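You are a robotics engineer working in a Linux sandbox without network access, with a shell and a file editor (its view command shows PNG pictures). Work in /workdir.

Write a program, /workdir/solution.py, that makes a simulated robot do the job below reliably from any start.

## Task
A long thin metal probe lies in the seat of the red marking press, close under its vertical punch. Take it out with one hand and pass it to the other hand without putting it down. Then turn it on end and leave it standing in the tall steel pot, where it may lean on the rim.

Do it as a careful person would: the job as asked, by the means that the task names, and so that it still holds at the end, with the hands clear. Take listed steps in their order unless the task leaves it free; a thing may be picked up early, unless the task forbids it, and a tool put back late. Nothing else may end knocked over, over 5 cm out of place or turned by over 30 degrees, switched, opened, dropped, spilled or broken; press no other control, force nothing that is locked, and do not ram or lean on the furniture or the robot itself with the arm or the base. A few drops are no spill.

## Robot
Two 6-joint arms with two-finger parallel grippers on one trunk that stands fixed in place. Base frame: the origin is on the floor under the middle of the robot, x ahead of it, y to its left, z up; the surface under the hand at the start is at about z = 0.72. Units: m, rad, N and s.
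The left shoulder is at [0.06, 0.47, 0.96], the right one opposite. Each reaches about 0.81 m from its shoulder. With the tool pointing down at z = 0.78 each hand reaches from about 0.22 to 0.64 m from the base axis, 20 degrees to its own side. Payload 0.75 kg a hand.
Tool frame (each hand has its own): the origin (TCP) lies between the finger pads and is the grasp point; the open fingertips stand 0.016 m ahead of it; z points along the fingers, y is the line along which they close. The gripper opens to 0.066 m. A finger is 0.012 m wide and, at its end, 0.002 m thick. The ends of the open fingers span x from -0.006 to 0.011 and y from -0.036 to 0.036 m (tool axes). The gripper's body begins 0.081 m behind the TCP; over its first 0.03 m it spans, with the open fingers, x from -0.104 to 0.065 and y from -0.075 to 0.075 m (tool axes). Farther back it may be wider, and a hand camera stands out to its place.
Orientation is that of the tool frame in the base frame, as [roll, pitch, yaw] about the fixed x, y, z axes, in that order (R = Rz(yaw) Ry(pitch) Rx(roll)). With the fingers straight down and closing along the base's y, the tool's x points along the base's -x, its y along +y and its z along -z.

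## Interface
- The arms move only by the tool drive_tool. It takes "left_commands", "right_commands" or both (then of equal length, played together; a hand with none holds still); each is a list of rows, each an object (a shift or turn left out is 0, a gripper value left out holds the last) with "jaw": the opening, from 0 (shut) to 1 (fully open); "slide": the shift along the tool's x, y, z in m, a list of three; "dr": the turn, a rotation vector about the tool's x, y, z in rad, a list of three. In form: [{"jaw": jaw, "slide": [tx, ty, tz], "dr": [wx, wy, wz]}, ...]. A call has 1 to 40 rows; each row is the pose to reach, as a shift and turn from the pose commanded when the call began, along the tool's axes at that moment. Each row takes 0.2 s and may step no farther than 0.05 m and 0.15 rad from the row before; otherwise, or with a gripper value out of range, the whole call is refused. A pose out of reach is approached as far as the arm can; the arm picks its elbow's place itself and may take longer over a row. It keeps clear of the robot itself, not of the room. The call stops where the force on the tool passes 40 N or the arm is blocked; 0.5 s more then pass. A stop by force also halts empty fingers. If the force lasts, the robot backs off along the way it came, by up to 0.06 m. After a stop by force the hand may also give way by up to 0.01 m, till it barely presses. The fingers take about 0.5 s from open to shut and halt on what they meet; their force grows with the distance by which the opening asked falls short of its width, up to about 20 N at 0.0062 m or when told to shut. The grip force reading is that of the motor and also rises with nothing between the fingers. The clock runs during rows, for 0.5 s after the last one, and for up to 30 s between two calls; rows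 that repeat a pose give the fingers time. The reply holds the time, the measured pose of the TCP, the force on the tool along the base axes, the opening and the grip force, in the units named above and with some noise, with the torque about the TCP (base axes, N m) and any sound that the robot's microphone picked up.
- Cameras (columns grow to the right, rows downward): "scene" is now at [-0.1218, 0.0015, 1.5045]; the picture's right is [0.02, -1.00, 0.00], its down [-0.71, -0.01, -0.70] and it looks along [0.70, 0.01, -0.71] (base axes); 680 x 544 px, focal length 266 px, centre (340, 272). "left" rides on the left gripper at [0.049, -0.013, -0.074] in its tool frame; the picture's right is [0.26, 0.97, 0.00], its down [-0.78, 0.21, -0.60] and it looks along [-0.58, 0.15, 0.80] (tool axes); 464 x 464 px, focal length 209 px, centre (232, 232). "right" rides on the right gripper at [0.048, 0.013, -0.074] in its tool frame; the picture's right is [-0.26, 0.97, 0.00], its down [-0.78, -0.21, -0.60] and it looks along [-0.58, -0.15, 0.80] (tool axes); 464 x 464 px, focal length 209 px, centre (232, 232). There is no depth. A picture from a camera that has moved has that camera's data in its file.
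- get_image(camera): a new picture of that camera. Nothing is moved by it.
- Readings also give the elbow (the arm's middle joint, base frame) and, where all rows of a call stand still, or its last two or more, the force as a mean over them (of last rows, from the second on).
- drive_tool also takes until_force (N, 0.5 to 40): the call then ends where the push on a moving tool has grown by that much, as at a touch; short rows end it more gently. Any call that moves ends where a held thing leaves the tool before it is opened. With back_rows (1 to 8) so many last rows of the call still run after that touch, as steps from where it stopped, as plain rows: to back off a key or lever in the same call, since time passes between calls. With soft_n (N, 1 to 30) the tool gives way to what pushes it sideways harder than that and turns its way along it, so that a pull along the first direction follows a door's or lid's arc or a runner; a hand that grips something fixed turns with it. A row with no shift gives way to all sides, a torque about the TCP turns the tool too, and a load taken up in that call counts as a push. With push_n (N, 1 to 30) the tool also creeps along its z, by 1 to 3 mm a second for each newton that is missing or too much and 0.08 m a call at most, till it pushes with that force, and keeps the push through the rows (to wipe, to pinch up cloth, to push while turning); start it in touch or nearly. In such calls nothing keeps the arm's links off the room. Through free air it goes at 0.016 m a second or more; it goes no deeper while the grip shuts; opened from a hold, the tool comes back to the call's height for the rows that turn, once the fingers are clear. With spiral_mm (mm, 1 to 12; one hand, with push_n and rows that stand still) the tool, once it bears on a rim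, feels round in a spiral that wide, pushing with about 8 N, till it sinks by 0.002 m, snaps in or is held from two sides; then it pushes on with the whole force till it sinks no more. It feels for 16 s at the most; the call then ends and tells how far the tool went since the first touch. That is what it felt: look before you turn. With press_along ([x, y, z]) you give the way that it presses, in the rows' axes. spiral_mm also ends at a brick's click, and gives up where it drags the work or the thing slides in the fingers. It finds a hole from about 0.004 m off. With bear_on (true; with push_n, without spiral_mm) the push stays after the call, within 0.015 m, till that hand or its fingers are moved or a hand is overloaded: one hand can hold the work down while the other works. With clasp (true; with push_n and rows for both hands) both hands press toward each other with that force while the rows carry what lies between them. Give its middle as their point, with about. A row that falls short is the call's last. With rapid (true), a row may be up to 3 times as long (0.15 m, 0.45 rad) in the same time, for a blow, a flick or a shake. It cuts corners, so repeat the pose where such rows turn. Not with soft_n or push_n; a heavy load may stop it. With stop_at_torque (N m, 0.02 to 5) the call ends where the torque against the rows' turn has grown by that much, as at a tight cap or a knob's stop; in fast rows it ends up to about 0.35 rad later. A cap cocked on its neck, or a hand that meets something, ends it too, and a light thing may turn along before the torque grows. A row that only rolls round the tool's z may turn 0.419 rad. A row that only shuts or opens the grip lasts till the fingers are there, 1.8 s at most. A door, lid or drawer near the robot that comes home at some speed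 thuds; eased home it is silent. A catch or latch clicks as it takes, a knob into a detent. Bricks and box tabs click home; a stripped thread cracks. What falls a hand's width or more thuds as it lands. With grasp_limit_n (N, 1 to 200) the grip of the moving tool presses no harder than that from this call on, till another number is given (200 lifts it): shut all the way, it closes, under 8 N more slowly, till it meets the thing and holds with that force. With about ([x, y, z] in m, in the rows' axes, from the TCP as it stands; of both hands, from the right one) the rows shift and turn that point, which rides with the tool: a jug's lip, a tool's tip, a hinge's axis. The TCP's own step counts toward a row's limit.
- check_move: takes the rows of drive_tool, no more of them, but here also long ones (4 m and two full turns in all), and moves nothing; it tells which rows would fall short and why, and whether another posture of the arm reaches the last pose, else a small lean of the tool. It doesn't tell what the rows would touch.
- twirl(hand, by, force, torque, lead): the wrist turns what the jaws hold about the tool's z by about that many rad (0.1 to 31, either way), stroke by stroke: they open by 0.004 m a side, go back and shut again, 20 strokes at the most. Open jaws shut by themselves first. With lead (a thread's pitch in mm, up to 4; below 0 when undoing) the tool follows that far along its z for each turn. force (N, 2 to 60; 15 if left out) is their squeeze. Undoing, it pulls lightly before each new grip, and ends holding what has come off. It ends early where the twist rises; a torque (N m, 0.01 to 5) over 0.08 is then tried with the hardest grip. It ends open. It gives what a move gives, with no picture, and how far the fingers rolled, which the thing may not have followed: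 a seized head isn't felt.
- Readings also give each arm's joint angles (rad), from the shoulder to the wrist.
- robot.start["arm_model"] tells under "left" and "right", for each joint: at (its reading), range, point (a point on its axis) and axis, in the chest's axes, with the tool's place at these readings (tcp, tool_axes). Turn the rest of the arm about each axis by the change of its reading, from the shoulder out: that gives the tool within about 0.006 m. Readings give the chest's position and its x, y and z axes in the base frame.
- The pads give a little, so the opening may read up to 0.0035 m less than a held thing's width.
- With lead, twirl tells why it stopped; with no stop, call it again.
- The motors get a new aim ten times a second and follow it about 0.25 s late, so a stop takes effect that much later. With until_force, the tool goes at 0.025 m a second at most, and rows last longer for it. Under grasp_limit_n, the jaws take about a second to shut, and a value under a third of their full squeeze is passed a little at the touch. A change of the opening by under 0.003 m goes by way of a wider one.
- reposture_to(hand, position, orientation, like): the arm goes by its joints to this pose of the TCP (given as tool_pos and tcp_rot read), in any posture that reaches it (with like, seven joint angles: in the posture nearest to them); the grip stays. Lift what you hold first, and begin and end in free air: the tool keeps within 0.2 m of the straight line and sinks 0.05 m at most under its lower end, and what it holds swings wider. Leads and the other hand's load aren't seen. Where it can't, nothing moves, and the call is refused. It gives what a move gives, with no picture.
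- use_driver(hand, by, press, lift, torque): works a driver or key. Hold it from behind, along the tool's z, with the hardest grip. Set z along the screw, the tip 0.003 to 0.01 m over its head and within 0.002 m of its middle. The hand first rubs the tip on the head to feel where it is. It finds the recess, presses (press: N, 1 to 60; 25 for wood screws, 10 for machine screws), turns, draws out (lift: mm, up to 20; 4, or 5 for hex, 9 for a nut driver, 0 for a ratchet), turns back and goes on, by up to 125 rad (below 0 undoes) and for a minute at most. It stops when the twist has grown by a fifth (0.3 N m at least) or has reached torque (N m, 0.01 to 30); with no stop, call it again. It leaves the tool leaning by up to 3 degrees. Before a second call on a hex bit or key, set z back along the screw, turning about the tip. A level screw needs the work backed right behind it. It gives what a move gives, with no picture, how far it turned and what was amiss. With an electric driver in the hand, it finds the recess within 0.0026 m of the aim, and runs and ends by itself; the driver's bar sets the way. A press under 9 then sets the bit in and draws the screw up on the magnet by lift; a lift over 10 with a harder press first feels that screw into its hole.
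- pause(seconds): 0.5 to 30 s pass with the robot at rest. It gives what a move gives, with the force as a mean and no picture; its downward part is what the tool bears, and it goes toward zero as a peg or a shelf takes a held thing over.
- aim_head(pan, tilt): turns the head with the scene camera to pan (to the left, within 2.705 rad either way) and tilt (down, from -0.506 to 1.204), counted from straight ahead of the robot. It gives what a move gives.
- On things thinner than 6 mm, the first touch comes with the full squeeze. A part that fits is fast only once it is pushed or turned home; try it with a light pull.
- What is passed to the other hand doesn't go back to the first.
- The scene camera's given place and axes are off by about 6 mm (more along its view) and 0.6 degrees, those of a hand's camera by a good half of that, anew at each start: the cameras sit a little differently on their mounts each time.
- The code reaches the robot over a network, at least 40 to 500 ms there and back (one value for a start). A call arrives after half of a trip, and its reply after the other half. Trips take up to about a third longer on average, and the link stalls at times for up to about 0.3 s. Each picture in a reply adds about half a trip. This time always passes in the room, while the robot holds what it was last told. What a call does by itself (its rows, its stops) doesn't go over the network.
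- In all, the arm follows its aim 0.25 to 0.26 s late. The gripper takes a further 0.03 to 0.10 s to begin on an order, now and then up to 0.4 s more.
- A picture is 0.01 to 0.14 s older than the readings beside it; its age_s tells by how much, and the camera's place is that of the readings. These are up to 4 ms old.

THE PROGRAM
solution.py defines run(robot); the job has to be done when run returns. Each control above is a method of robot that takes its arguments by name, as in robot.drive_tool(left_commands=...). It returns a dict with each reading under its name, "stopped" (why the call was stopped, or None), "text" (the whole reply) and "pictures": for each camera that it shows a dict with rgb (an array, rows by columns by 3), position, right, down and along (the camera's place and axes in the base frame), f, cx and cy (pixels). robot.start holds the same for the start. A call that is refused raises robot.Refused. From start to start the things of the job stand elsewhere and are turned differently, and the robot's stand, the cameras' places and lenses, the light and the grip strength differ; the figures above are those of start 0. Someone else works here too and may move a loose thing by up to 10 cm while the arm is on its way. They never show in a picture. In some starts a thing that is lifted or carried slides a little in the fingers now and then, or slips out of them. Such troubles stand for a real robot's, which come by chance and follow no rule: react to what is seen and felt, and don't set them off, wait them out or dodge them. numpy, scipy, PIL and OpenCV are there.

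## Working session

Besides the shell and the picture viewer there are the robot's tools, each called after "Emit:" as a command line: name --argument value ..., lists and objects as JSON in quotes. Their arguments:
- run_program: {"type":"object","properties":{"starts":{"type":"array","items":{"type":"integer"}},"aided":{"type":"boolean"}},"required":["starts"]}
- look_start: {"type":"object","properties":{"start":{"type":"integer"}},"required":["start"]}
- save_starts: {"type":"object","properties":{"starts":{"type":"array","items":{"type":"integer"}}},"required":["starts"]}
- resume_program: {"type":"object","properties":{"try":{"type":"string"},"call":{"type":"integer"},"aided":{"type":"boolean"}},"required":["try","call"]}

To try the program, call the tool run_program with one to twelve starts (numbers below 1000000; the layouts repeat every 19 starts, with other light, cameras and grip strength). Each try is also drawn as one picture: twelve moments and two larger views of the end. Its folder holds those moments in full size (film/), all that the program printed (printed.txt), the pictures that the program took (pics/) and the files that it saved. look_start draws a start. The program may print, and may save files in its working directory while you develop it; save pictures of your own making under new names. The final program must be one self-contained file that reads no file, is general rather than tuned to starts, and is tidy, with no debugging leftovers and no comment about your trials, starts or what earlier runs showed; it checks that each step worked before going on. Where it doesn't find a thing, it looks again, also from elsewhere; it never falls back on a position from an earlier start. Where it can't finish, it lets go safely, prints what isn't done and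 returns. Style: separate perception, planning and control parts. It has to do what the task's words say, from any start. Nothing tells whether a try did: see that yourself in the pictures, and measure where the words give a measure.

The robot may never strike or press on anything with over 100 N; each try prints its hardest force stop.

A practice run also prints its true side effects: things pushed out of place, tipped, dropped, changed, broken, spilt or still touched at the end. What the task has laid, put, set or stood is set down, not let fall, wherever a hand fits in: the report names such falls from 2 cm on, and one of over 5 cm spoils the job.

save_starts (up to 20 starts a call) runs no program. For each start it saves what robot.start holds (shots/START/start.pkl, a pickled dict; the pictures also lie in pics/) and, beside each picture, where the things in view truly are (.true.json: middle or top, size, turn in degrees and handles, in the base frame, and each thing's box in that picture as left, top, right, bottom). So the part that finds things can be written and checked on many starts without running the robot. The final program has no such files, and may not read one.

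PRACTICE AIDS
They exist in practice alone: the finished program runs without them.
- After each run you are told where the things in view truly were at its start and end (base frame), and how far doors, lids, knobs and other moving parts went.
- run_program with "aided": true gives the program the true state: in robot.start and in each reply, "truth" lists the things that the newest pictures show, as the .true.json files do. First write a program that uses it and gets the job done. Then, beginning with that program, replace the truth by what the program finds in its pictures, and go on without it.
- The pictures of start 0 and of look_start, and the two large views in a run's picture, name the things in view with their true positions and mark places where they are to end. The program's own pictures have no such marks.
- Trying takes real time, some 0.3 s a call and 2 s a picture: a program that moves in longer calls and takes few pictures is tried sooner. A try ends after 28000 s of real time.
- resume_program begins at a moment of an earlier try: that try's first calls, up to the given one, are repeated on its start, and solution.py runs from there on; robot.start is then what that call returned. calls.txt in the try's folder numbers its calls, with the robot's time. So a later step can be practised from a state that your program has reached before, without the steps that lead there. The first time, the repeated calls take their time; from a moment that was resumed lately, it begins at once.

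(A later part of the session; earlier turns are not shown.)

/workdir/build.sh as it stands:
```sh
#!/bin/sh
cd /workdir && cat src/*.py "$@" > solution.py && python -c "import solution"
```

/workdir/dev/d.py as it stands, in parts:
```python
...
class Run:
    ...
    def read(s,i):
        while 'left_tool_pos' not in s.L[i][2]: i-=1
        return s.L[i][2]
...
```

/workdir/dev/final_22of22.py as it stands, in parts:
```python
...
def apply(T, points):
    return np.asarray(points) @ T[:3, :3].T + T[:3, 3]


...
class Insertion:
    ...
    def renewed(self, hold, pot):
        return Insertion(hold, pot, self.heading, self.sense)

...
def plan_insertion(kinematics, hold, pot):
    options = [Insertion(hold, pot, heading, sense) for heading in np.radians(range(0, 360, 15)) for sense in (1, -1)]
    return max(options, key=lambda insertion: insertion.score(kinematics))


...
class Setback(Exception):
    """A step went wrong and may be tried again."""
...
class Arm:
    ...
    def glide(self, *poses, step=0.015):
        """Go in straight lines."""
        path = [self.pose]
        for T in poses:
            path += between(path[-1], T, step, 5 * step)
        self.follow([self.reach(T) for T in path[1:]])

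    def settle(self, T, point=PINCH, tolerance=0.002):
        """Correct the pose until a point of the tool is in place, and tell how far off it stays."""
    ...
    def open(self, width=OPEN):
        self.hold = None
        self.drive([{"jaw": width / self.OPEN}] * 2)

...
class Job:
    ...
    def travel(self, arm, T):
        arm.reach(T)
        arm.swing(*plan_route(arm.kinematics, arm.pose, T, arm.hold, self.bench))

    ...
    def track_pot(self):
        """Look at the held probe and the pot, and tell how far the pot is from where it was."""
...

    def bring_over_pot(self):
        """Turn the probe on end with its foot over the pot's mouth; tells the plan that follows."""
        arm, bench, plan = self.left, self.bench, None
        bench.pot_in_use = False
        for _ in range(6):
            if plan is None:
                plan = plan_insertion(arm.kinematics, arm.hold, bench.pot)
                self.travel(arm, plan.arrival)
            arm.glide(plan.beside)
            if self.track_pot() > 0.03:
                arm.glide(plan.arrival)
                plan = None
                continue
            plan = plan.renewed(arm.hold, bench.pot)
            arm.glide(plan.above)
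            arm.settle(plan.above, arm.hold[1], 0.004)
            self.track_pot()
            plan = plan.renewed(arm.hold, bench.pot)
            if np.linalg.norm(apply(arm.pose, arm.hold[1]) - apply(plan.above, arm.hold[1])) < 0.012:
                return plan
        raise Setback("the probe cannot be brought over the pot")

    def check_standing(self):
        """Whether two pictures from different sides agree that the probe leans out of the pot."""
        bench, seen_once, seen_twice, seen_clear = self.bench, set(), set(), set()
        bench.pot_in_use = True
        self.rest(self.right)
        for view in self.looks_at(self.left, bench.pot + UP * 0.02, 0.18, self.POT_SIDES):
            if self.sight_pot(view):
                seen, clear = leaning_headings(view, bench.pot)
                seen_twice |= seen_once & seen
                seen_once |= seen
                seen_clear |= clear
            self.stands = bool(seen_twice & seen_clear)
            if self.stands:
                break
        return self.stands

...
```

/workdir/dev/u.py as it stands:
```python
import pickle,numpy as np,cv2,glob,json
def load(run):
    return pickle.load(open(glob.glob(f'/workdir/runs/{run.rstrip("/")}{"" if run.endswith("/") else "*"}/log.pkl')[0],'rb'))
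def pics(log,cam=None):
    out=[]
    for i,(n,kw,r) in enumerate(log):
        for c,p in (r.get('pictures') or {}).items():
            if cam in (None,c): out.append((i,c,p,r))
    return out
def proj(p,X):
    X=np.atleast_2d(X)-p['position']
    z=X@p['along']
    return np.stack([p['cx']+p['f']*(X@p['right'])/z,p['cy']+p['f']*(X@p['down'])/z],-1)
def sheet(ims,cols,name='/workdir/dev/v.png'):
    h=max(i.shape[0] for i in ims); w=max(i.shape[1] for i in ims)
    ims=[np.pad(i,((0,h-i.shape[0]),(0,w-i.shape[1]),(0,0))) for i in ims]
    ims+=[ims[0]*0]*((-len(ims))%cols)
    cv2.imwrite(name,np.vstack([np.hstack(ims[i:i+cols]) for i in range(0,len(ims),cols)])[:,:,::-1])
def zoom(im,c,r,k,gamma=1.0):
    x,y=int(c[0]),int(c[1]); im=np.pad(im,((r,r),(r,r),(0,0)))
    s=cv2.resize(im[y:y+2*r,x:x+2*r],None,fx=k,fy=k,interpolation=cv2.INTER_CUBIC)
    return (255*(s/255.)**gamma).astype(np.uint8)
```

```bash
cd /workdir && python - <<'E'
p='src/60_job.py'; s=open(p).read()
old=s[s.index('    def bring_over_pot'):s.index('    def check_standing')]
new='''    def bring_over_pot(self):
        """Turn the probe on end with its foot over the pot's mouth; tells the plan that follows.

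        Over the mouth a glint can pass for the probe's tip, so that sight is one vote of three.
        """
        arm, bench, plan = self.left, self.bench, None
        bench.pot_in_use, holds = False, [arm.hold]
        for _ in range(6):
            if plan is None:
                plan = plan_insertion(arm.kinematics, arm.hold, bench.pot)
                self.travel(arm, plan.arrival)
            arm.glide(plan.beside)
            if self.track_pot() > 0.03:
                arm.glide(plan.arrival)
                plan = None
                continue
            holds.append(arm.hold)
            plan = plan.renewed(arm.hold, bench.pot)
            arm.glide(plan.above)
            arm.settle(plan.above, arm.hold[1], 0.004)
            self.track_pot()
            arm.hold = np.median(holds[-2:] + [arm.hold], axis=0)
            plan = plan.renewed(arm.hold, bench.pot)
            if np.linalg.norm(apply(arm.pose, arm.hold[1]) - apply(plan.above, arm.hold[1])) < 0.012:
                return plan
        raise Setback("the probe cannot be brought over the pot")

'''
open(p,'w').write(s.replace(old,new))
E
./build.sh && cat src/*.py | cmp - solution.py && diff dev/final_22of22.py solution.py
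```

```text
1325c1325,1328
<         """Turn the probe on end with its foot over the pot's mouth; tells the plan that follows."""
---
>         """Turn the probe on end with its foot over the pot's mouth; tells the plan that follows.
> 
>         Over the mouth a glint can pass for the probe's tip, so that sight is one vote of three.
>         """
1327c1330
<         bench.pot_in_use = False
---
>         bench.pot_in_use, holds = False, [arm.hold]
1336a1340
>             holds.append(arm.hold)
1340a1345
>             arm.hold = np.median(holds[-2:] + [arm.hold], axis=0)
```

Emit:
run_program --starts '[57,58,59,60,61,62,63,64,65,66]'

```text
start 57: the program ran to its end; ended at 125 s after 69 calls; force stops 0; side effects: none; picture: runs/020_start57/film.png
truly, at the start (base frame, m): metal probe middle [0.63, -0.185, 0.762], turned -90.0 degrees; steel pot middle [0.477, 0.102, 0.775], turned -72.0 degrees; press lever middle [0.634, -0.219, 1.01], turned to -0.0 degrees (shut 0.0, open 85.0); press ram middle [0.63, -0.185, 0.892], slid to -0.0 (shut 0.0, open 0.038); lid middle [0.665, 0.018, 0.863], turned -90.0 degrees; oil bottle middle [0.665, 0.018, 0.794], turned -90.0 degrees; collet middle [0.65, 0.088, 0.738], turned -90.0 degrees; collet middle [0.65, 0.195, 0.741], turned -90.0 degrees; collet middle [0.65, 0.231, 0.741], turned -90.0 degrees
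truly, at the end (base frame, m): metal probe middle [0.48, 0.121, 0.815], turned -96.0 degrees; steel pot middle [0.477, 0.102, 0.775], turned -72.0 degrees; spanner middle [0.335, 0.675, 0.725], turned -90.0 degrees; chip brush middle [0.483, 0.51, 0.727], turned -84.0 degrees; oilstone middle [0.56, 0.55, 0.731], turned -95.0 degrees
truly, parts that move: press lever turns from 0 (shut) to 85 (open) degrees: -0 at the start, -0 to -0 on the way, -0 at the end; press ram slides from 0 (shut) to 38 (open) mm: -0 at the start, -0 to -0 on the way, -0 at the end; left bench drawer slides from 0 (shut) to 340 (open) mm: 0 at the start, 0 to 0 on the way, 0 at the end; spindle speed dial turns from 0 (shut) to 120 (open) degrees: 60 at the start, 60 to 60 on the way, 60 at the end; emergency stop slides from 0 (shut) to 8 (open) mm: 0 at the start, 0 to 0 on the way, 0 at the end; probe feed button slides from 0 (shut) to 4 (open) mm: -0 at the start, -0 to -0 on the way, -0 at the end; clamp valve turns from 0 (shut) to 60 (open) degrees: 0 at the start, 0 to 0 on the way, 0 at the end; spindle stop button slides from 0 (shut) to 4 (open) mm: -0 at the start, -0 to -0 on the way, -0 at the end
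Done: the probe stands in the pot.

start 58: the program ran to its end; ended at 121 s after 62 calls; force stops 0; side effects: none; picture: runs/020_start58/film.png
truly, at the start (base frame, m): metal probe middle [0.63, -0.385, 0.762], turned -90.0 degrees; steel pot middle [0.37, 0.3, 0.775], turned -80.0 degrees; lid middle [0.665, 0.094, 0.863], turned -90.0 degrees; chip brush middle [0.483, 0.31, 0.727], turned -84.0 degrees; oil bottle middle [0.665, 0.094, 0.794], turned -90.0 degrees; collet middle [0.65, 0.164, 0.738], turned -90.0 degrees; oilstone middle [0.56, 0.35, 0.731], turned -95.0 degrees
truly, at the end (base frame, m): metal probe middle [0.367, 0.319, 0.816], turned -87.0 degrees; steel pot middle [0.37, 0.3, 0.775], turned -80.0 degrees; steel cup middle [0.285, 0.675, 0.745], turned -90.0 degrees; spanner middle [0.335, 0.475, 0.725], turned -90.0 degrees; press lever middle [0.634, -0.419, 1.01], turned to -0.0 degrees (shut 0.0, open 85.0); press ram middle [0.63, -0.385, 0.892], slid to -0.0 (shut 0.0, open 0.038); probe rest middle [0.595, 0.62, 0.736], turned -90.0 degrees
truly, parts that move: press lever turns from 0 (shut) to 85 (open) degrees: -0 at the start, -0 to -0 on the way, -0 at the end; press ram slides from 0 (shut) to 38 (open) mm: -0 at the start, -0 to -0 on the way, -0 at the end; spindle start button slides from 0 (shut) to 4 (open) mm: -0 at the start, -0 to -0 on the way, -0 at the end; spindle stop button slides from 0 (shut) to 4 (open) mm: -0 at the start, -0 to -0 on the way, -0 at the end; emergency stop slides from 0 (shut) to 8 (open) mm: 0 at the start, 0 to 0 on the way, 0 at the end; spindle speed dial turns from 0 (shut) to 120 (open) degrees: 60 at the start, 60 to 60 on the way, 60 at the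 end; probe feed button slides from 0 (shut) to 4 (open) mm: -0 at the start, -0 to -0 on the way, -0 at the end; clamp valve turns from 0 (shut) to 60 (open) degrees: 0 at the start, 0 to 0 on the way, 0 at the end
Done: the probe stands in the pot.

start 59: the program ran to its end; ended at 120 s after 63 calls; force stops 0; side effects: none; picture: runs/020_start59/film.png
truly, at the start (base frame, m): metal probe middle [0.68, -0.235, 0.762], turned -90.0 degrees; steel pot middle [0.42, 0.14, 0.775], turned -52.0 degrees
truly, at the end (base frame, m): metal probe middle [0.424, 0.159, 0.815], turned -103.0 degrees; steel pot middle [0.42, 0.14, 0.775], turned -52.0 degrees; spanner middle [0.385, 0.625, 0.725], turned -90.0 degrees; steel cup middle [0.335, 0.825, 0.745], turned -90.0 degrees; chip brush middle [0.533, 0.46, 0.727], turned -84.0 degrees
truly, parts that move: emergency stop slides from 0 (shut) to 8 (open) mm: 0 at the start, 0 to 0 on the way, 0 at the end; spindle speed dial turns from 0 (shut) to 120 (open) degrees: 60 at the start, 60 to 60 on the way, 60 at the end; press ram slides from 0 (shut) to 38 (open) mm: -0 at the start, -0 to -0 on the way, -0 at the end; press lever turns from 0 (shut) to 85 (open) degrees: -0 at the start, -0 to -0 on the way, -0 at the end; right bench drawer slides from 0 (shut) to 340 (open) mm: 0 at the start, 0 to 0 on the way, 0 at the end; clamp valve turns from 0 (shut) to 60 (open) degrees: 0 at the start, 0 to 0 on the way, 0 at the end; probe feed button slides from 0 (shut) to 4 (open) mm: -0 at the start, -0 to -0 on the way, -0 at the end; air supply valve turns from 0 (shut) to 90 (open) degrees: 90 at the start, 90 to 90 on the way, 90 at the end
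Done: the probe stands in the pot.

start 60: the program ran to its end; ended at 146 s after 67 calls; force stops 0; side effects: none; picture: runs/020_start60/film.png
truly, at the start (base frame, m): metal probe middle [0.668, -0.223, 0.762], turned -135.0 degrees; steel pot middle [0.709, 0.216, 0.775], turned -74.0 degrees
truly, at the end (base frame, m): metal probe middle [0.69, 0.224, 0.816], turned -15.0 degrees; steel pot middle [0.709, 0.216, 0.775], turned -74.0 degrees
truly, parts that move: press lever turns from 0 (shut) to 85 (open) degrees: -0 at the start, -0 to -0 on the way, -0 at the end; press ram slides from 0 (shut) to 38 (open) mm: -0 at the start, -0 to -0 on the way, -0 at the end; air supply valve turns from 0 (shut) to 90 (open) degrees: 90 at the start, 90 to 90 on the way, 90 at the end; pressure knob turns from 0 (shut) to 180 (open) degrees: 90 at the start, 90 to 90 on the way, 90 at the end; clamp valve turns from 0 (shut) to 60 (open) degrees: 0 at the start, 0 to 0 on the way, 0 at the end; probe feed button slides from 0 (shut) to 4 (open) mm: -0 at the start, -0 to -0 on the way, -0 at the end; right bench drawer slides from 0 (shut) to 340 (open) mm: 0 at the start, 0 to 0 on the way, 0 at the end; left bench drawer slides from 0 (shut) to 340 (open) mm: 0 at the start, 0 to 0 on the way, 0 at the end
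Done: the probe stands in the pot.

start 61: the program ran to its end; ended at 134 s after 65 calls; force stops 0; side effects: none; picture: runs/020_start61/film.png
truly, at the start (base frame, m): metal probe middle [0.58, -0.435, 0.762], turned -90.0 degrees; steel pot middle [0.34, 0.171, 0.775], turned 31.0 degrees; press lever middle [0.584, -0.469, 1.01], turned to -0.0 degrees (shut 0.0, open 85.0); press ram middle [0.58, -0.435, 0.892], slid to -0.0 (shut 0.0, open 0.038); lid middle [0.615, 0.04, 0.863], turned -90.0 degrees; chip brush middle [0.433, 0.26, 0.727], turned -84.0 degrees; oil bottle middle [0.615, 0.04, 0.794], turned -90.0 degrees
truly, at the end (base frame, m): metal probe middle [0.342, 0.191, 0.816], turned -104.0 degrees; steel pot middle [0.34, 0.171, 0.775], turned 31.0 degrees; press lever middle [0.584, -0.469, 1.01], turned to -0.0 degrees (shut 0.0, open 85.0); steel cup middle [0.235, 0.625, 0.745], turned -90.0 degrees; press ram middle [0.58, -0.435, 0.892], slid to -0.0 (shut 0.0, open 0.038); spanner middle [0.285, 0.425, 0.725], turned -90.0 degrees; probe rest middle [0.545, 0.57, 0.736], turned -90.0 degrees
truly, parts that move: press lever turns from 0 (shut) to 85 (open) degrees: -0 at the start, -0 to -0 on the way, -0 at the end; press ram slides from 0 (shut) to 38 (open) mm: -0 at the start, -0 to -0 on the way, -0 at the end; spindle start button slides from 0 (shut) to 4 (open) mm: -0 at the start, -0 to -0 on the way, -0 at the end; spindle stop button slides from 0 (shut) to 4 (open) mm: -0 at the start, -0 to -0 on the way, -0 at the end; emergency stop slides from 0 (shut) to 8 (open) mm: 0 at the start, 0 to 0 on the way, 0 at the end; spindle speed dial turns from 0 (shut) to 120 (open) degrees: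 60 at the start, 60 to 60 on the way, 60 at the end; probe feed button slides from 0 (shut) to 4 (open) mm: -0 at the start, -0 to -0 on the way, -0 at the end; clamp valve turns from 0 (shut) to 60 (open) degrees: 0 at the start, 0 to 0 on the way, 0 at the end
Done: the probe stands in the pot.

start 62: the program ran to its end; ended at 136 s after 68 calls; force stops 0; side effects: none; picture: runs/020_start62/film.png
truly, at the start (base frame, m): metal probe middle [0.63, -0.385, 0.762], turned -90.0 degrees; steel pot middle [0.406, 0.303, 0.775], turned 177.0 degrees; lid middle [0.665, 0.092, 0.863], turned -90.0 degrees; chip brush middle [0.483, 0.31, 0.727], turned -84.0 degrees; press lever middle [0.634, -0.419, 1.01], turned to -0.0 degrees (shut 0.0, open 85.0); oil bottle middle [0.665, 0.092, 0.794], turned -90.0 degrees; press ram middle [0.63, -0.385, 0.892], slid to -0.0 (shut 0.0, open 0.038); collet middle [0.65, 0.162, 0.738], turned -90.0 degrees
truly, at the end (base frame, m): metal probe middle [0.389, 0.294, 0.816], turned 29.0 degrees; steel pot middle [0.406, 0.303, 0.775], turned 177.0 degrees; steel cup middle [0.285, 0.675, 0.745], turned -90.0 degrees; spanner middle [0.335, 0.475, 0.725], turned -90.0 degrees; press lever middle [0.634, -0.419, 1.01], turned to -0.0 degrees (shut 0.0, open 85.0); press ram middle [0.63, -0.385, 0.892], slid to -0.0 (shut 0.0, open 0.038); probe rest middle [0.595, 0.62, 0.736], turned -90.0 degrees
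truly, parts that move: press lever turns from 0 (shut) to 85 (open) degrees: -0 at the start, -0 to -0 on the way, -0 at the end; press ram slides from 0 (shut) to 38 (open) mm: -0 at the start, -0 to -0 on the way, -0 at the end; spindle start button slides from 0 (shut) to 4 (open) mm: -0 at the start, -0 to -0 on the way, -0 at the end; spindle stop button slides from 0 (shut) to 4 (open) mm: -0 at the start, -0 to -0 on the way, -0 at the end; emergency stop slides from 0 (shut) to 8 (open) mm: 0 at the start, 0 to 0 on the way, 0 at the end; spindle speed dial turns from 0 (shut) to 120 (open) degrees: 60 at the start, 60 to 60 on the way, 60 at the end; probe feed button slides from 0 (shut) to 4 (open) mm: -0 at the start, -0 to -0 on the way, -0 at the end; clamp valve turns from 0 (shut) to 60 (open) degrees: 0 at the start, 0 to 0 on the way, 0 at the end
Done: the probe stands in the pot.

start 63: the program ran to its end; ended at 151 s after 75 calls; force stops 0; side effects: none; picture: runs/020_start63/film.png
truly, at the start (base frame, m): metal probe middle [0.668, -0.223, 0.762], turned -135.0 degrees; steel pot middle [0.697, 0.214, 0.775], turned -34.0 degrees
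truly, at the end (base frame, m): metal probe middle [0.681, 0.225, 0.815], turned -34.0 degrees; steel pot middle [0.696, 0.214, 0.775], turned -34.0 degrees
truly, parts that move: press lever turns from 0 (shut) to 85 (open) degrees: -0 at the start, -0 to -0 on the way, -0 at the end; press ram slides from 0 (shut) to 38 (open) mm: -0 at the start, -0 to -0 on the way, -0 at the end; air supply valve turns from 0 (shut) to 90 (open) degrees: 90 at the start, 90 to 90 on the way, 90 at the end; pressure knob turns from 0 (shut) to 180 (open) degrees: 90 at the start, 90 to 90 on the way, 90 at the end; clamp valve turns from 0 (shut) to 60 (open) degrees: 0 at the start, 0 to 0 on the way, 0 at the end; probe feed button slides from 0 (shut) to 4 (open) mm: -0 at the start, -0 to -0 on the way, -0 at the end; right bench drawer slides from 0 (shut) to 340 (open) mm: 0 at the start, 0 to 0 on the way, 0 at the end; left bench drawer slides from 0 (shut) to 340 (open) mm: 0 at the start, 0 to 0 on the way, 0 at the end
Done: the probe stands in the pot.

start 64: the program ran to its end; ended at 153 s after 63 calls; force stops 0; side effects: none; picture: runs/020_start64/film.png
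truly, at the start (base frame, m): metal probe middle [0.58, -0.385, 0.762], turned -90.0 degrees; steel pot middle [0.317, 0.2, 0.775], turned 109.0 degrees; lid middle [0.615, 0.098, 0.863], turned -90.0 degrees; oil bottle middle [0.615, 0.098, 0.794], turned -90.0 degrees; chip brush middle [0.433, 0.31, 0.727], turned -84.0 degrees; collet middle [0.6, 0.168, 0.738], turned -90.0 degrees; emergency stop middle [0.725, 0.085, 0.824], slid to 0.0 (shut 0.0, open 0.008); spindle speed dial middle [0.722, 0.01, 0.807], turned to 60.0 degrees (shut 0.0, open 120.0); collet middle [0.6, 0.275, 0.741], turned -90.0 degrees; spindle stop button middle [0.72, 0.145, 0.804], slid to -0.0 (shut 0.0, open 0.004); probe feed button middle [0.72, -0.065, 0.804], slid to -0.0 (shut 0.0, open 0.004); oilstone middle [0.51, 0.35, 0.731], turned -95.0 degrees
truly, at the end (base frame, m): metal probe middle [0.319, 0.22, 0.815], turned -100.0 degrees; steel pot middle [0.317, 0.2, 0.775], turned 109.0 degrees; press lever middle [0.584, -0.419, 1.01], turned to -0.0 degrees (shut 0.0, open 85.0); steel cup middle [0.235, 0.675, 0.745], turned -90.0 degrees; spanner middle [0.285, 0.475, 0.725], turned -90.0 degrees; press ram middle [0.58, -0.385, 0.892], slid to -0.0 (shut 0.0, open 0.038); probe rest middle [0.545, 0.62, 0.736], turned -90.0 degrees; oilstone middle [0.51, 0.35, 0.731], turned -95.0 degrees; chip brush middle [0.433, 0.31, 0.727], turned -84.0 degrees
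truly, parts that move: emergency stop slides from 0 (shut) to 8 (open) mm: 0 at the start, 0 to 0 on the way, 0 at the end; spindle speed dial turns from 0 (shut) to 120 (open) degrees: 60 at the start, 60 to 60 on the way, 60 at the end; spindle stop button slides from 0 (shut) to 4 (open) mm: -0 at the start, -0 to -0 on the way, -0 at the end; probe feed button slides from 0 (shut) to 4 (open) mm: -0 at the start, -0 to -0 on the way, -0 at the end; press lever turns from 0 (shut) to 85 (open) degrees: -0 at the start, -0 to -0 on the way, -0 at the end; press ram slides from 0 (shut) to 38 (open) mm: -0 at the start, -0 to -0 on the way, -0 at the end; spindle start button slides from 0 (shut) to 4 (open) mm: -0 at the start, -0 to -0 on the way, -0 at the end; clamp valve turns from 0 (shut) to 60 (open) degrees: 0 at the start, 0 to 0 on the way, 0 at the end
Done: the probe stands in the pot.

start 65: the program ran to its end; ended at 118 s after 63 calls; force stops 0; side effects: none; picture: runs/020_start65/film.png
truly, at the start (base frame, m): metal probe middle [0.68, -0.235, 0.762], turned -90.0 degrees; steel pot middle [0.483, 0.215, 0.775], turned 57.0 degrees; lid middle [0.715, 0.243, 0.863], turned -90.0 degrees
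truly, at the end (base frame, m): metal probe middle [0.486, 0.234, 0.815], turned -97.0 degrees; steel pot middle [0.483, 0.215, 0.775], turned 57.0 degrees; spanner middle [0.385, 0.625, 0.725], turned -90.0 degrees; steel cup middle [0.335, 0.825, 0.745], turned -90.0 degrees; chip brush middle [0.533, 0.46, 0.727], turned -84.0 degrees
truly, parts that move: emergency stop slides from 0 (shut) to 8 (open) mm: 0 at the start, 0 to 0 on the way, 0 at the end; spindle speed dial turns from 0 (shut) to 120 (open) degrees: 60 at the start, 60 to 60 on the way, 60 at the end; spindle stop button slides from 0 (shut) to 4 (open) mm: -0 at the start, -0 to -0 on the way, -0 at the end; probe feed button slides from 0 (shut) to 4 (open) mm: -0 at the start, -0 to -0 on the way, -0 at the end; press ram slides from 0 (shut) to 38 (open) mm: -0 at the start, -0 to -0 on the way, -0 at the end; press lever turns from 0 (shut) to 85 (open) degrees: -0 at the start, -0 to -0 on the way, -0 at the end; right bench drawer slides from 0 (shut) to 340 (open) mm: 0 at the start, 0 to 0 on the way, 0 at the end; clamp valve turns from 0 (shut) to 60 (open) degrees: 0 at the start, 0 to 0 on the way, 0 at the end
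Done: the probe stands in the pot.

start 66: the program ran to its end; ended at 119 s after 62 calls; force stops 0; side effects: none; picture: runs/020_start66/film.png
truly, at the start (base frame, m): metal probe middle [0.68, -0.335, 0.762], turned -90.0 degrees; steel pot middle [0.377, 0.173, 0.775], turned -146.0 degrees; lid middle [0.636, -0.025, 0.863], turned -90.0 degrees; oil bottle middle [0.636, -0.025, 0.794], turned -90.0 degrees; collet middle [0.621, 0.045, 0.738], turned -90.0 degrees; collet middle [0.621, 0.152, 0.741], turned -90.0 degrees; collet middle [0.621, 0.189, 0.741], turned -90.0 degrees; collet rack middle [0.621, 0.17, 0.731], turned -90.0 degrees; collet middle [0.621, 0.225, 0.741], turned -90.0 degrees; chip brush middle [0.533, 0.36, 0.727], turned -84.0 degrees
truly, at the end (base frame, m): metal probe middle [0.357, 0.171, 0.816], turned 15.0 degrees; steel pot middle [0.377, 0.173, 0.775], turned -146.0 degrees; spanner middle [0.385, 0.525, 0.725], turned -90.0 degrees; steel cup middle [0.335, 0.725, 0.745], turned -90.0 degrees; press lever middle [0.684, -0.369, 1.01], turned to -0.0 degrees (shut 0.0, open 85.0)
truly, parts that move: press lever turns from 0 (shut) to 85 (open) degrees: -0 at the start, -0 to -0 on the way, -0 at the end; spindle start button slides from 0 (shut) to 4 (open) mm: -0 at the start, -0 to -0 on the way, -0 at the end; spindle stop button slides from 0 (shut) to 4 (open) mm: -0 at the start, -0 to -0 on the way, -0 at the end; emergency stop slides from 0 (shut) to 8 (open) mm: 0 at the start, 0 to 0 on the way, 0 at the end; spindle speed dial turns from 0 (shut) to 120 (open) degrees: 60 at the start, 60 to 60 on the way, 60 at the end; probe feed button slides from 0 (shut) to 4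 (open) mm: -0 at the start, -0 to -0 on the way, -0 at the end; clamp valve turns from 0 (shut) to 60 (open) degrees: 0 at the start, 0 to 0 on the way, 0 at the end; press ram slides from 0 (shut) to 38 (open) mm: -0 at the start, -0 to -0 on the way, -0 at the end
Done: the probe stands in the pot.
```

Emit:
run_program --starts '[67,68,69,70,71,72,73,74,75]'

```text
start 67: the program ran to its end; ended at 130 s after 67 calls; force stops 0; side effects: none; picture: runs/021_start67/film.png
truly, at the start (base frame, m): metal probe middle [0.63, -0.185, 0.762], turned -90.0 degrees; steel pot middle [0.48, 0.292, 0.775], turned 143.0 degrees; press lever middle [0.634, -0.219, 1.01], turned to -0.0 degrees (shut 0.0, open 85.0); press ram middle [0.63, -0.185, 0.892], slid to -0.0 (shut 0.0, open 0.038); lid middle [0.665, 0.245, 0.863], turned -90.0 degrees
truly, at the end (base frame, m): metal probe middle [0.464, 0.281, 0.816], turned 27.0 degrees; steel pot middle [0.48, 0.292, 0.775], turned 143.0 degrees; spanner middle [0.335, 0.675, 0.725], turned -90.0 degrees; chip brush middle [0.483, 0.51, 0.727], turned -84.0 degrees; oilstone middle [0.56, 0.55, 0.731], turned -95.0 degrees; steel cup middle [0.285, 0.875, 0.745], turned -90.0 degrees
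truly, parts that move: press lever turns from 0 (shut) to 85 (open) degrees: -0 at the start, -0 to -0 on the way, -0 at the end; press ram slides from 0 (shut) to 38 (open) mm: -0 at the start, -0 to -0 on the way, -0 at the end; spindle speed dial turns from 0 (shut) to 120 (open) degrees: 60 at the start, 60 to 60 on the way, 60 at the end; emergency stop slides from 0 (shut) to 8 (open) mm: 0 at the start, 0 to 0 on the way, 0 at the end; probe feed button slides from 0 (shut) to 4 (open) mm: -0 at the start, -0 to -0 on the way, -0 at the end; clamp valve turns from 0 (shut) to 60 (open) degrees: 0 at the start, 0 to 0 on the way, 0 at the end; spindle stop button slides from 0 (shut) to 4 (open) mm: -0 at the start, -0 to -0 on the way, -0 at the end; spindle start button slides from 0 (shut) to 4 (open) mm: -0 at the start, -0 to -0 on the way, -0 at the end
Done: the probe stands in the pot.

start 68: the program ran to its end; ended at 131 s after 62 calls; force stops 0; side effects: none; picture: runs/021_start68/film.png
truly, at the start (base frame, m): metal probe middle [0.68, -0.335, 0.762], turned -90.0 degrees; steel pot middle [0.436, 0.118, 0.775], turned 136.0 degrees; lid middle [0.715, 0.013, 0.863], turned -90.0 degrees; chip brush middle [0.533, 0.36, 0.727], turned -84.0 degrees; oil bottle middle [0.715, 0.013, 0.794], turned -90.0 degrees
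truly, at the end (base frame, m): metal probe middle [0.438, 0.138, 0.816], turned -102.0 degrees; steel pot middle [0.436, 0.118, 0.775], turned 136.0 degrees; spanner middle [0.385, 0.525, 0.725], turned -90.0 degrees; steel cup middle [0.335, 0.725, 0.745], turned -90.0 degrees; press lever middle [0.684, -0.369, 1.01], turned to -0.0 degrees (shut 0.0, open 85.0)
truly, parts that move: press lever turns from 0 (shut) to 85 (open) degrees: -0 at the start, -0 to -0 on the way, -0 at the end; spindle stop button slides from 0 (shut) to 4 (open) mm: -0 at the start, -0 to -0 on the way, -0 at the end; emergency stop slides from 0 (shut) to 8 (open) mm: 0 at the start, 0 to 0 on the way, 0 at the end; spindle start button slides from 0 (shut) to 4 (open) mm: -0 at the start, -0 to -0 on the way, -0 at the end; spindle speed dial turns from 0 (shut) to 120 (open) degrees: 60 at the start, 60 to 60 on the way, 60 at the end; probe feed button slides from 0 (shut) to 4 (open) mm: -0 at the start, -0 to -0 on the way, -0 at the end; press ram slides from 0 (shut) to 38 (open) mm: -0 at the start, -0 to -0 on the way, -0 at the end; right bench drawer slides from 0 (shut) to 340 (open) mm: 0 at the start, 0 to 0 on the way, 0 at the end
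Done: the probe stands in the pot.

start 69: the program ran to its end; ended at 132 s after 65 calls; force stops 0; side effects: none; picture: runs/021_start69/film.png
truly, at the start (base frame, m): metal probe middle [0.58, -0.335, 0.762], turned -90.0 degrees; steel pot middle [0.372, 0.07, 0.775], turned 81.0 degrees; lid middle [0.615, 0.013, 0.863], turned -90.0 degrees; press lever middle [0.584, -0.369, 1.01], turned to -0.0 degrees (shut 0.0, open 85.0); press ram middle [0.58, -0.335, 0.892], slid to -0.0 (shut 0.0, open 0.038); oil bottle middle [0.615, 0.013, 0.794], turned -90.0 degrees; collet middle [0.6, 0.083, 0.738], turned -90.0 degrees
truly, at the end (base frame, m): metal probe middle [0.375, 0.089, 0.815], turned -102.0 degrees; steel pot middle [0.372, 0.07, 0.775], turned 81.0 degrees; spanner middle [0.285, 0.525, 0.725], turned -90.0 degrees; steel cup middle [0.235, 0.725, 0.745], turned -90.0 degrees; press lever middle [0.584, -0.369, 1.01], turned to -0.0 degrees (shut 0.0, open 85.0); chip brush middle [0.433, 0.36, 0.727], turned -84.0 degrees; press ram middle [0.58, -0.335, 0.892], slid to -0.0 (shut 0.0, open 0.038); oilstone middle [0.51, 0.4, 0.731], turned -95.0 degrees; probe rest middle [0.545, 0.67, 0.736], turned -90.0 degrees
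truly, parts that move: press lever turns from 0 (shut) to 85 (open) degrees: -0 at the start, -0 to -0 on the way, -0 at the end; press ram slides from 0 (shut) to 38 (open) mm: -0 at the start, -0 to -0 on the way, -0 at the end; emergency stop slides from 0 (shut) to 8 (open) mm: 0 at the start, 0 to 0 on the way, 0 at the end; spindle stop button slides from 0 (shut) to 4 (open) mm: -0 at the start, -0 to -0 on the way, -0 at the end; spindle start button slides from 0 (shut) to 4 (open) mm: -0 at the start, -0 to -0 on the way, -0 at the end; probe feed button slides from 0 (shut) to 4 (open) mm: -0 at the start, -0 to -0 on the way, -0 at the end; spindle speed dial turns from 0 (shut) to 120 (open) degrees: 60 at the start, 60 to 60 on the way, 60 at the end; clamp valve turns from 0 (shut) to 60 (open) degrees: 0 at the start, 0 to 0 on the way, 0 at the end
Done: the probe stands in the pot.

start 70: the program ran to its end; ended at 136 s after 60 calls; force stops 0; side effects: none; picture: runs/021_start70/film.png
truly, at the start (base frame, m): metal probe middle [0.68, -0.235, 0.762], turned -90.0 degrees; steel pot middle [0.43, 0.202, 0.775], turned -28.0 degrees
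truly, at the end (base frame, m): metal probe middle [0.43, 0.221, 0.816], turned -92.0 degrees; steel pot middle [0.43, 0.202, 0.775], turned -28.0 degrees; spanner middle [0.385, 0.625, 0.725], turned -90.0 degrees; steel cup middle [0.335, 0.825, 0.745], turned -90.0 degrees; chip brush middle [0.533, 0.46, 0.727], turned -84.0 degrees
truly, parts that move: emergency stop slides from 0 (shut) to 8 (open) mm: 0 at the start, 0 to 0 on the way, 0 at the end; spindle speed dial turns from 0 (shut) to 120 (open) degrees: 60 at the start, 60 to 60 on the way, 60 at the end; spindle stop button slides from 0 (shut) to 4 (open) mm: -0 at the start, -0 to -0 on the way, -0 at the end; probe feed button slides from 0 (shut) to 4 (open) mm: -0 at the start, -0 to -0 on the way, -0 at the end; press ram slides from 0 (shut) to 38 (open) mm: -0 at the start, -0 to -0 on the way, -0 at the end; press lever turns from 0 (shut) to 85 (open) degrees: -0 at the start, -0 to -0 on the way, -0 at the end; right bench drawer slides from 0 (shut) to 340 (open) mm: 0 at the start, 0 to 0 on the way, 0 at the end; clamp valve turns from 0 (shut) to 60 (open) degrees: 0 at the start, 0 to 0 on the way, 0 at the end
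Done: the probe stands in the pot.

start 71: the program ran to its end; ended at 119 s after 62 calls; force stops 0; side effects: none; picture: runs/021_start71/film.png
truly, at the start (base frame, m): metal probe middle [0.68, -0.235, 0.762], turned -90.0 degrees; steel pot middle [0.416, 0.095, 0.775], turned 101.0 degrees; press lever middle [0.684, -0.269, 1.01], turned to -0.0 degrees (shut 0.0, open 85.0); lid middle [0.715, 0.16, 0.863], turned -90.0 degrees; press ram middle [0.68, -0.235, 0.892], slid to -0.0 (shut 0.0, open 0.038); right bench drawer middle [0.382, -0.038, 0.603], slid to 0.0 (shut 0.0, open 0.34); oil bottle middle [0.715, 0.16, 0.794], turned -90.0 degrees
truly, at the end (base frame, m): metal probe middle [0.421, 0.114, 0.815], turned -106.0 degrees; steel pot middle [0.416, 0.095, 0.775], turned 101.0 degrees; spanner middle [0.385, 0.625, 0.725], turned -90.0 degrees; chip brush middle [0.533, 0.46, 0.727], turned -84.0 degrees; steel cup middle [0.335, 0.825, 0.745], turned -90.0 degrees; oilstone middle [0.61, 0.5, 0.731], turned -95.0 degrees
truly, parts that move: press lever turns from 0 (shut) to 85 (open) degrees: -0 at the start, -0 to -0 on the way, -0 at the end; press ram slides from 0 (shut) to 38 (open) mm: -0 at the start, -0 to -0 on the way, -0 at the end; right bench drawer slides from 0 (shut) to 340 (open) mm: 0 at the start, 0 to 0 on the way, 0 at the end; emergency stop slides from 0 (shut) to 8 (open) mm: 0 at the start, 0 to 0 on the way, 0 at the end; spindle speed dial turns from 0 (shut) to 120 (open) degrees: 60 at the start, 60 to 60 on the way, 60 at the end; spindle stop button slides from 0 (shut) to 4 (open) mm: -0 at the start, -0 to -0 on the way, -0 at the end; probe feed button slides from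 0 (shut) to 4 (open) mm: -0 at the start, -0 to -0 on the way, -0 at the end; clamp valve turns from 0 (shut) to 60 (open) degrees: 0 at the start, 0 to 0 on the way, 0 at the end
Done: the probe stands in the pot.

start 72: the program ran to its end; ended at 138 s after 66 calls; force stops 0; side effects: none; picture: runs/021_start72/film.png
truly, at the start (base frame, m): metal probe middle [0.63, -0.185, 0.762], turned -90.0 degrees; steel pot middle [0.334, 0.164, 0.775], turned 137.0 degrees; press lever middle [0.634, -0.219, 1.01], turned to -0.0 degrees (shut 0.0, open 85.0); press ram middle [0.63, -0.185, 0.892], slid to -0.0 (shut 0.0, open 0.038); lid middle [0.665, -0.034, 0.863], turned -90.0 degrees
truly, at the end (base frame, m): metal probe middle [0.339, 0.183, 0.816], turned -103.0 degrees; steel pot middle [0.334, 0.164, 0.775], turned 137.0 degrees; spanner middle [0.335, 0.675, 0.725], turned -90.0 degrees; chip brush middle [0.483, 0.51, 0.727], turned -84.0 degrees; oilstone middle [0.56, 0.55, 0.731], turned -95.0 degrees; steel cup middle [0.285, 0.875, 0.745], turned -90.0 degrees
truly, parts that move: press lever turns from 0 (shut) to 85 (open) degrees: -0 at the start, -0 to -0 on the way, -0 at the end; press ram slides from 0 (shut) to 38 (open) mm: -0 at the start, -0 to -0 on the way, -0 at the end; left bench drawer slides from 0 (shut) to 340 (open) mm: 0 at the start, 0 to 0 on the way, 0 at the end; spindle speed dial turns from 0 (shut) to 120 (open) degrees: 60 at the start, 60 to 60 on the way, 60 at the end; emergency stop slides from 0 (shut) to 8 (open) mm: 0 at the start, 0 to 0 on the way, 0 at the end; probe feed button slides from 0 (shut) to 4 (open) mm: -0 at the start, -0 to -0 on the way, -0 at the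 end; clamp valve turns from 0 (shut) to 60 (open) degrees: 0 at the start, 0 to 0 on the way, 0 at the end; spindle stop button slides from 0 (shut) to 4 (open) mm: -0 at the start, -0 to -0 on the way, -0 at the end
Done: the probe stands in the pot.

start 73: the program ran to its end; ended at 121 s after 62 calls; force stops 0; side effects: none; picture: runs/021_start73/film.png
truly, at the start (base frame, m): metal probe middle [0.68, -0.335, 0.762], turned -90.0 degrees; steel pot middle [0.43, 0.127, 0.775], turned 174.0 degrees; lid middle [0.617, -0.025, 0.863], turned -90.0 degrees; press lever middle [0.684, -0.369, 1.01], turned to -0.0 degrees (shut 0.0, open 85.0); oil bottle middle [0.617, -0.025, 0.794], turned -90.0 degrees; collet middle [0.602, 0.045, 0.738], turned -90.0 degrees; press ram middle [0.68, -0.335, 0.892], slid to -0.0 (shut 0.0, open 0.038); collet middle [0.602, 0.152, 0.741], turned -90.0 degrees; collet middle [0.602, 0.188, 0.741], turned -90.0 degrees; collet rack middle [0.602, 0.17, 0.731], turned -90.0 degrees; collet middle [0.602, 0.225, 0.741], turned -90.0 degrees; chip brush middle [0.533, 0.36, 0.727], turned -84.0 degrees
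truly, at the end (base frame, m): metal probe middle [0.436, 0.146, 0.815], turned -105.0 degrees; steel pot middle [0.43, 0.127, 0.775], turned 174.0 degrees; spanner middle [0.385, 0.525, 0.725], turned -90.0 degrees; steel cup middle [0.335, 0.725, 0.745], turned -90.0 degrees; press lever middle [0.684, -0.369, 1.01], turned to -0.0 degrees (shut 0.0, open 85.0)
truly, parts that move: press lever turns from 0 (shut) to 85 (open) degrees: -0 at the start, -0 to -0 on the way, -0 at the end; press ram slides from 0 (shut) to 38 (open) mm: -0 at the start, -0 to -0 on the way, -0 at the end; spindle start button slides from 0 (shut) to 4 (open) mm: -0 at the start, -0 to -0 on the way, -0 at the end; spindle stop button slides from 0 (shut) to 4 (open) mm: -0 at the start, -0 to -0 on the way, -0 at the end; emergency stop slides from 0 (shut) to 8 (open) mm: 0 at the start, 0 to 0 on the way, 0 at the end; spindle speed dial turns from 0 (shut) to 120 (open) degrees: 60 at the start, 60 to 60 on the way, 60 at the end; clamp valve turns from 0 (shut) to 60 (open) degrees: 0 at the start, 0 to 0 on the way, 0 at the end; probe feed button slides from 0 (shut) to 4 (open) mm: -0 at the start, -0 to -0 on the way, -0 at the end
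Done: the probe stands in the pot.

start 74: the program ran to its end; ended at 121 s after 65 calls; force stops 0; side effects: none; picture: runs/021_start74/film.png
truly, at the start (base frame, m): metal probe middle [0.68, -0.235, 0.762], turned -90.0 degrees; steel pot middle [0.382, 0.162, 0.775], turned 12.0 degrees; press lever middle [0.684, -0.269, 1.01], turned to -0.0 degrees (shut 0.0, open 85.0); press ram middle [0.68, -0.235, 0.892], slid to -0.0 (shut 0.0, open 0.038)
truly, at the end (base frame, m): metal probe middle [0.391, 0.18, 0.816], turned -110.0 degrees; steel pot middle [0.382, 0.162, 0.775], turned 12.0 degrees; spanner middle [0.385, 0.625, 0.725], turned -90.0 degrees; steel cup middle [0.335, 0.825, 0.745], turned -90.0 degrees; chip brush middle [0.533, 0.46, 0.727], turned -84.0 degrees
truly, parts that move: press lever turns from 0 (shut) to 85 (open) degrees: -0 at the start, -0 to -0 on the way, -0 at the end; press ram slides from 0 (shut) to 38 (open) mm: -0 at the start, -0 to -0 on the way, -0 at the end; emergency stop slides from 0 (shut) to 8 (open) mm: 0 at the start, 0 to 0 on the way, 0 at the end; spindle speed dial turns from 0 (shut) to 120 (open) degrees: 60 at the start, 60 to 60 on the way, 60 at the end; spindle stop button slides from 0 (shut) to 4 (open) mm: -0 at the start, -0 to -0 on the way, -0 at the end; probe feed button slides from 0 (shut) to 4 (open) mm: -0 at the start, -0 to -0 on the way, -0 at the end; right bench drawer slides from 0 (shut) to 340 (open) mm: 0 at the start, 0 to 0 on the way, 0 at the end; clamp valve turns from 0 (shut) to 60 (open) degrees: 0 at the start, 0 to 0 on the way, 0 at the end
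Done: the probe stands in the pot.

start 75: the program ran to its end; ended at 123 s after 64 calls; force stops 0; side effects: none; picture: runs/021_start75/film.png
truly, at the start (base frame, m): metal probe middle [0.63, -0.185, 0.762], turned -90.0 degrees; steel pot middle [0.375, 0.219, 0.775], turned 150.0 degrees; lid middle [0.665, 0.065, 0.863], turned -90.0 degrees; oil bottle middle [0.665, 0.065, 0.794], turned -90.0 degrees; collet middle [0.65, 0.135, 0.738], turned -90.0 degrees; collet middle [0.65, 0.242, 0.741], turned -90.0 degrees; collet middle [0.65, 0.279, 0.741], turned -90.0 degrees; collet rack middle [0.65, 0.26, 0.731], turned -90.0 degrees; press ram middle [0.63, -0.185, 0.892], slid to -0.0 (shut 0.0, open 0.038)
truly, at the end (base frame, m): metal probe middle [0.373, 0.238, 0.816], turned -90.0 degrees; steel pot middle [0.375, 0.219, 0.775], turned 150.0 degrees; spanner middle [0.335, 0.675, 0.725], turned -90.0 degrees; chip brush middle [0.483, 0.51, 0.727], turned -84.0 degrees; oilstone middle [0.56, 0.55, 0.731], turned -95.0 degrees; steel cup middle [0.285, 0.875, 0.745], turned -90.0 degrees
truly, parts that move: press ram slides from 0 (shut) to 38 (open) mm: -0 at the start, -0 to -0 on the way, -0 at the end; left bench drawer slides from 0 (shut) to 340 (open) mm: 0 at the start, 0 to 0 on the way, 0 at the end; spindle speed dial turns from 0 (shut) to 120 (open) degrees: 60 at the start, 60 to 60 on the way, 60 at the end; emergency stop slides from 0 (shut) to 8 (open) mm: 0 at the start, 0 to 0 on the way, 0 at the end; probe feed button slides from 0 (shut) to 4 (open) mm: -0 at the start, -0 to -0 on the way, -0 at the end; clamp valve turns from 0 (shut) to 60 (open) degrees: 0 at the start, 0 to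 0 on the way, 0 at the end; spindle stop button slides from 0 (shut) to 4 (open) mm: -0 at the start, -0 to -0 on the way, -0 at the end; spindle start button slides from 0 (shut) to 4 (open) mm: -0 at the start, -0 to -0 on the way, -0 at the end
Done: the probe stands in the pot.
```

```bash
cd /workdir/dev && python - <<'E'
import glob,cv2,numpy as np,os
from u import sheet
D=sorted(glob.glob('/workdir/runs/02[01]_*'),key=lambda d:int(d.split('start')[1]))
ims=[]
for d in D:
    f=sorted(glob.glob(d+'/pics/*left.png'))
    im=cv2.imread(f[-1])[20:230,130:370,::-1].copy()
    cv2.putText(im,d.split('start')[1],(4,16),0,0.55,(255,0,0),2); ims.append(im)
    print(d.split('start')[1],len(f),open(d+'/printed.txt').read().strip()[:12],end='; ')
ims+=[ims[0]*0]*2
for x in sorted(glob.glob('/workdir/runs/020_start63/pics/*left.png'))[6:]:
    im=cv2.imread(x)[20:230,130:370,::-1].copy(); cv2.putText(im,'63:'+x.split('/')[-1][:3],(4,16),0,0.55,(0,0,255),2); ims.append(im)
sheet(ims,7)
E
echo; cd /workdir; cat src/*.py | cmp - solution.py && echo clean; grep -c -i "truth\|pickle\|development" solution.py; awk 'length>120' solution.py | wc -l
```

```text
57 12 Done: the pr; 58 12 Done: the pr; 59 12 Done: the pr; 60 14 Done: the pr; 61 12 Done: the pr; 62 13 Done: the pr; 63 16 Done: the pr; 64 12 Done: the pr; 65 12 Done: the pr; 66 12 Done: the pr; 67 13 Done: the pr; 68 12 Done: the pr; 69 12 Done: the pr; 70 12 Done: the pr; 71 12 Done: the pr; 72 12 Done: the pr; 73 12 Done: the pr; 74 12 Done: the pr; 75 12 Done: the pr; 
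clean
0
0
```

View /workdir/dev/v.png

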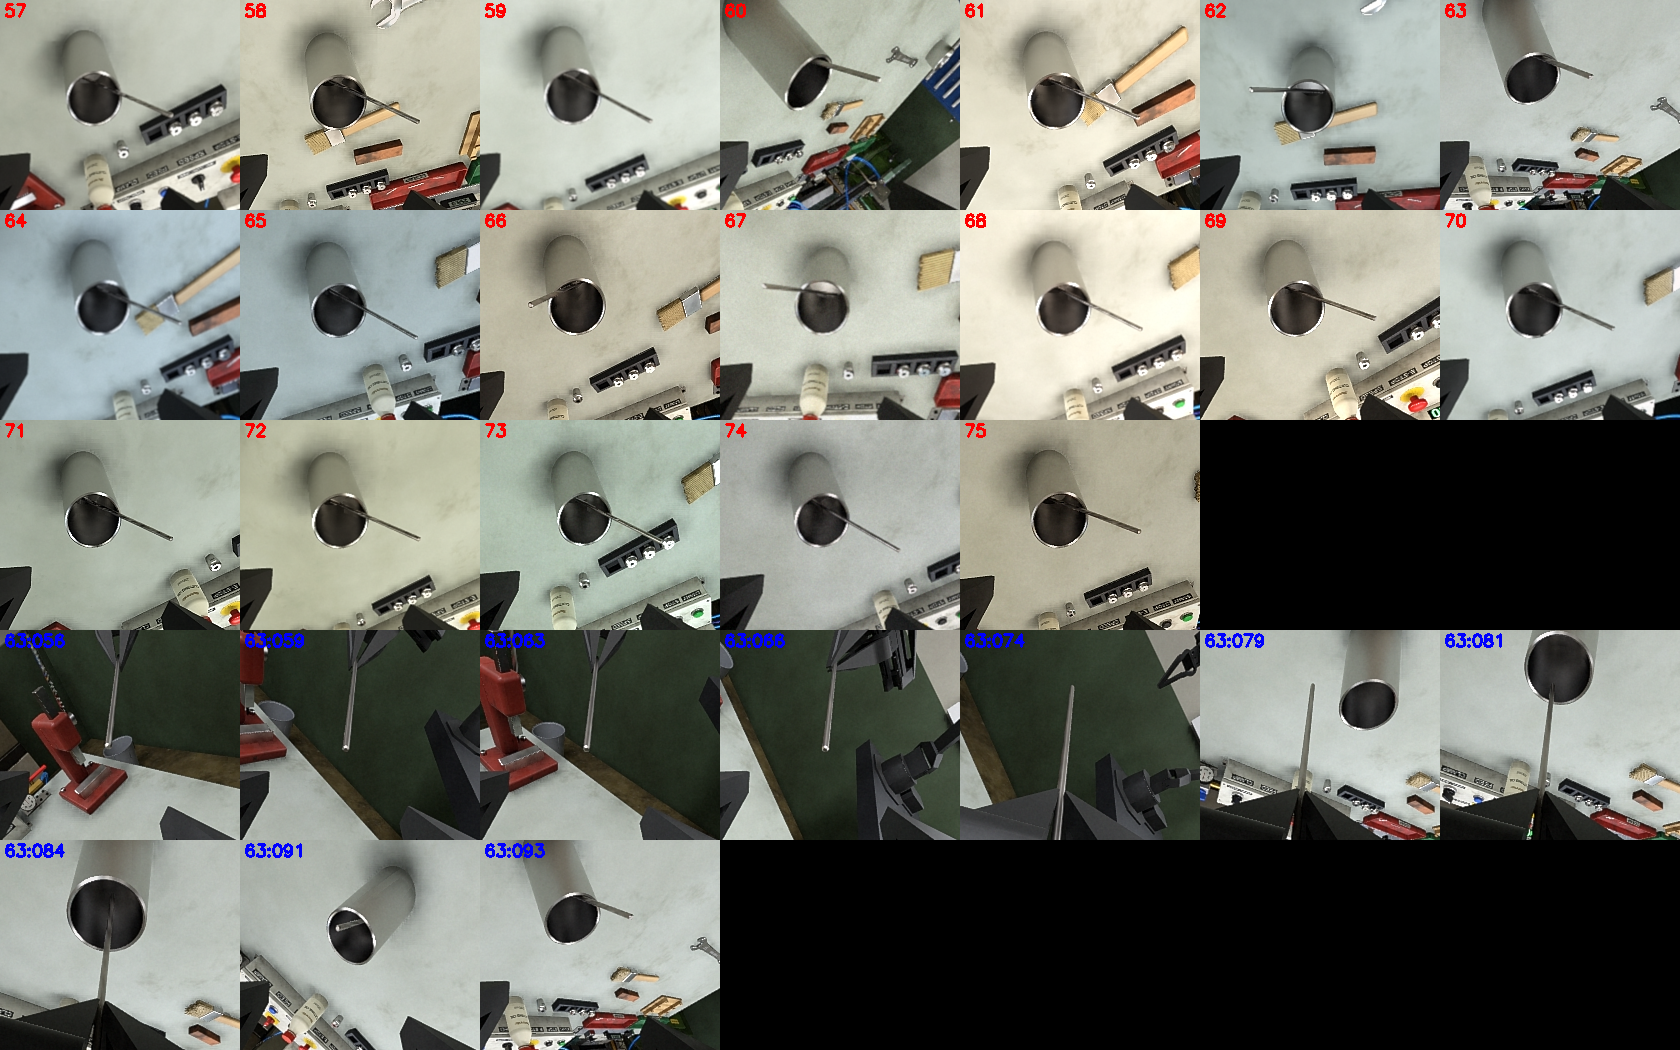

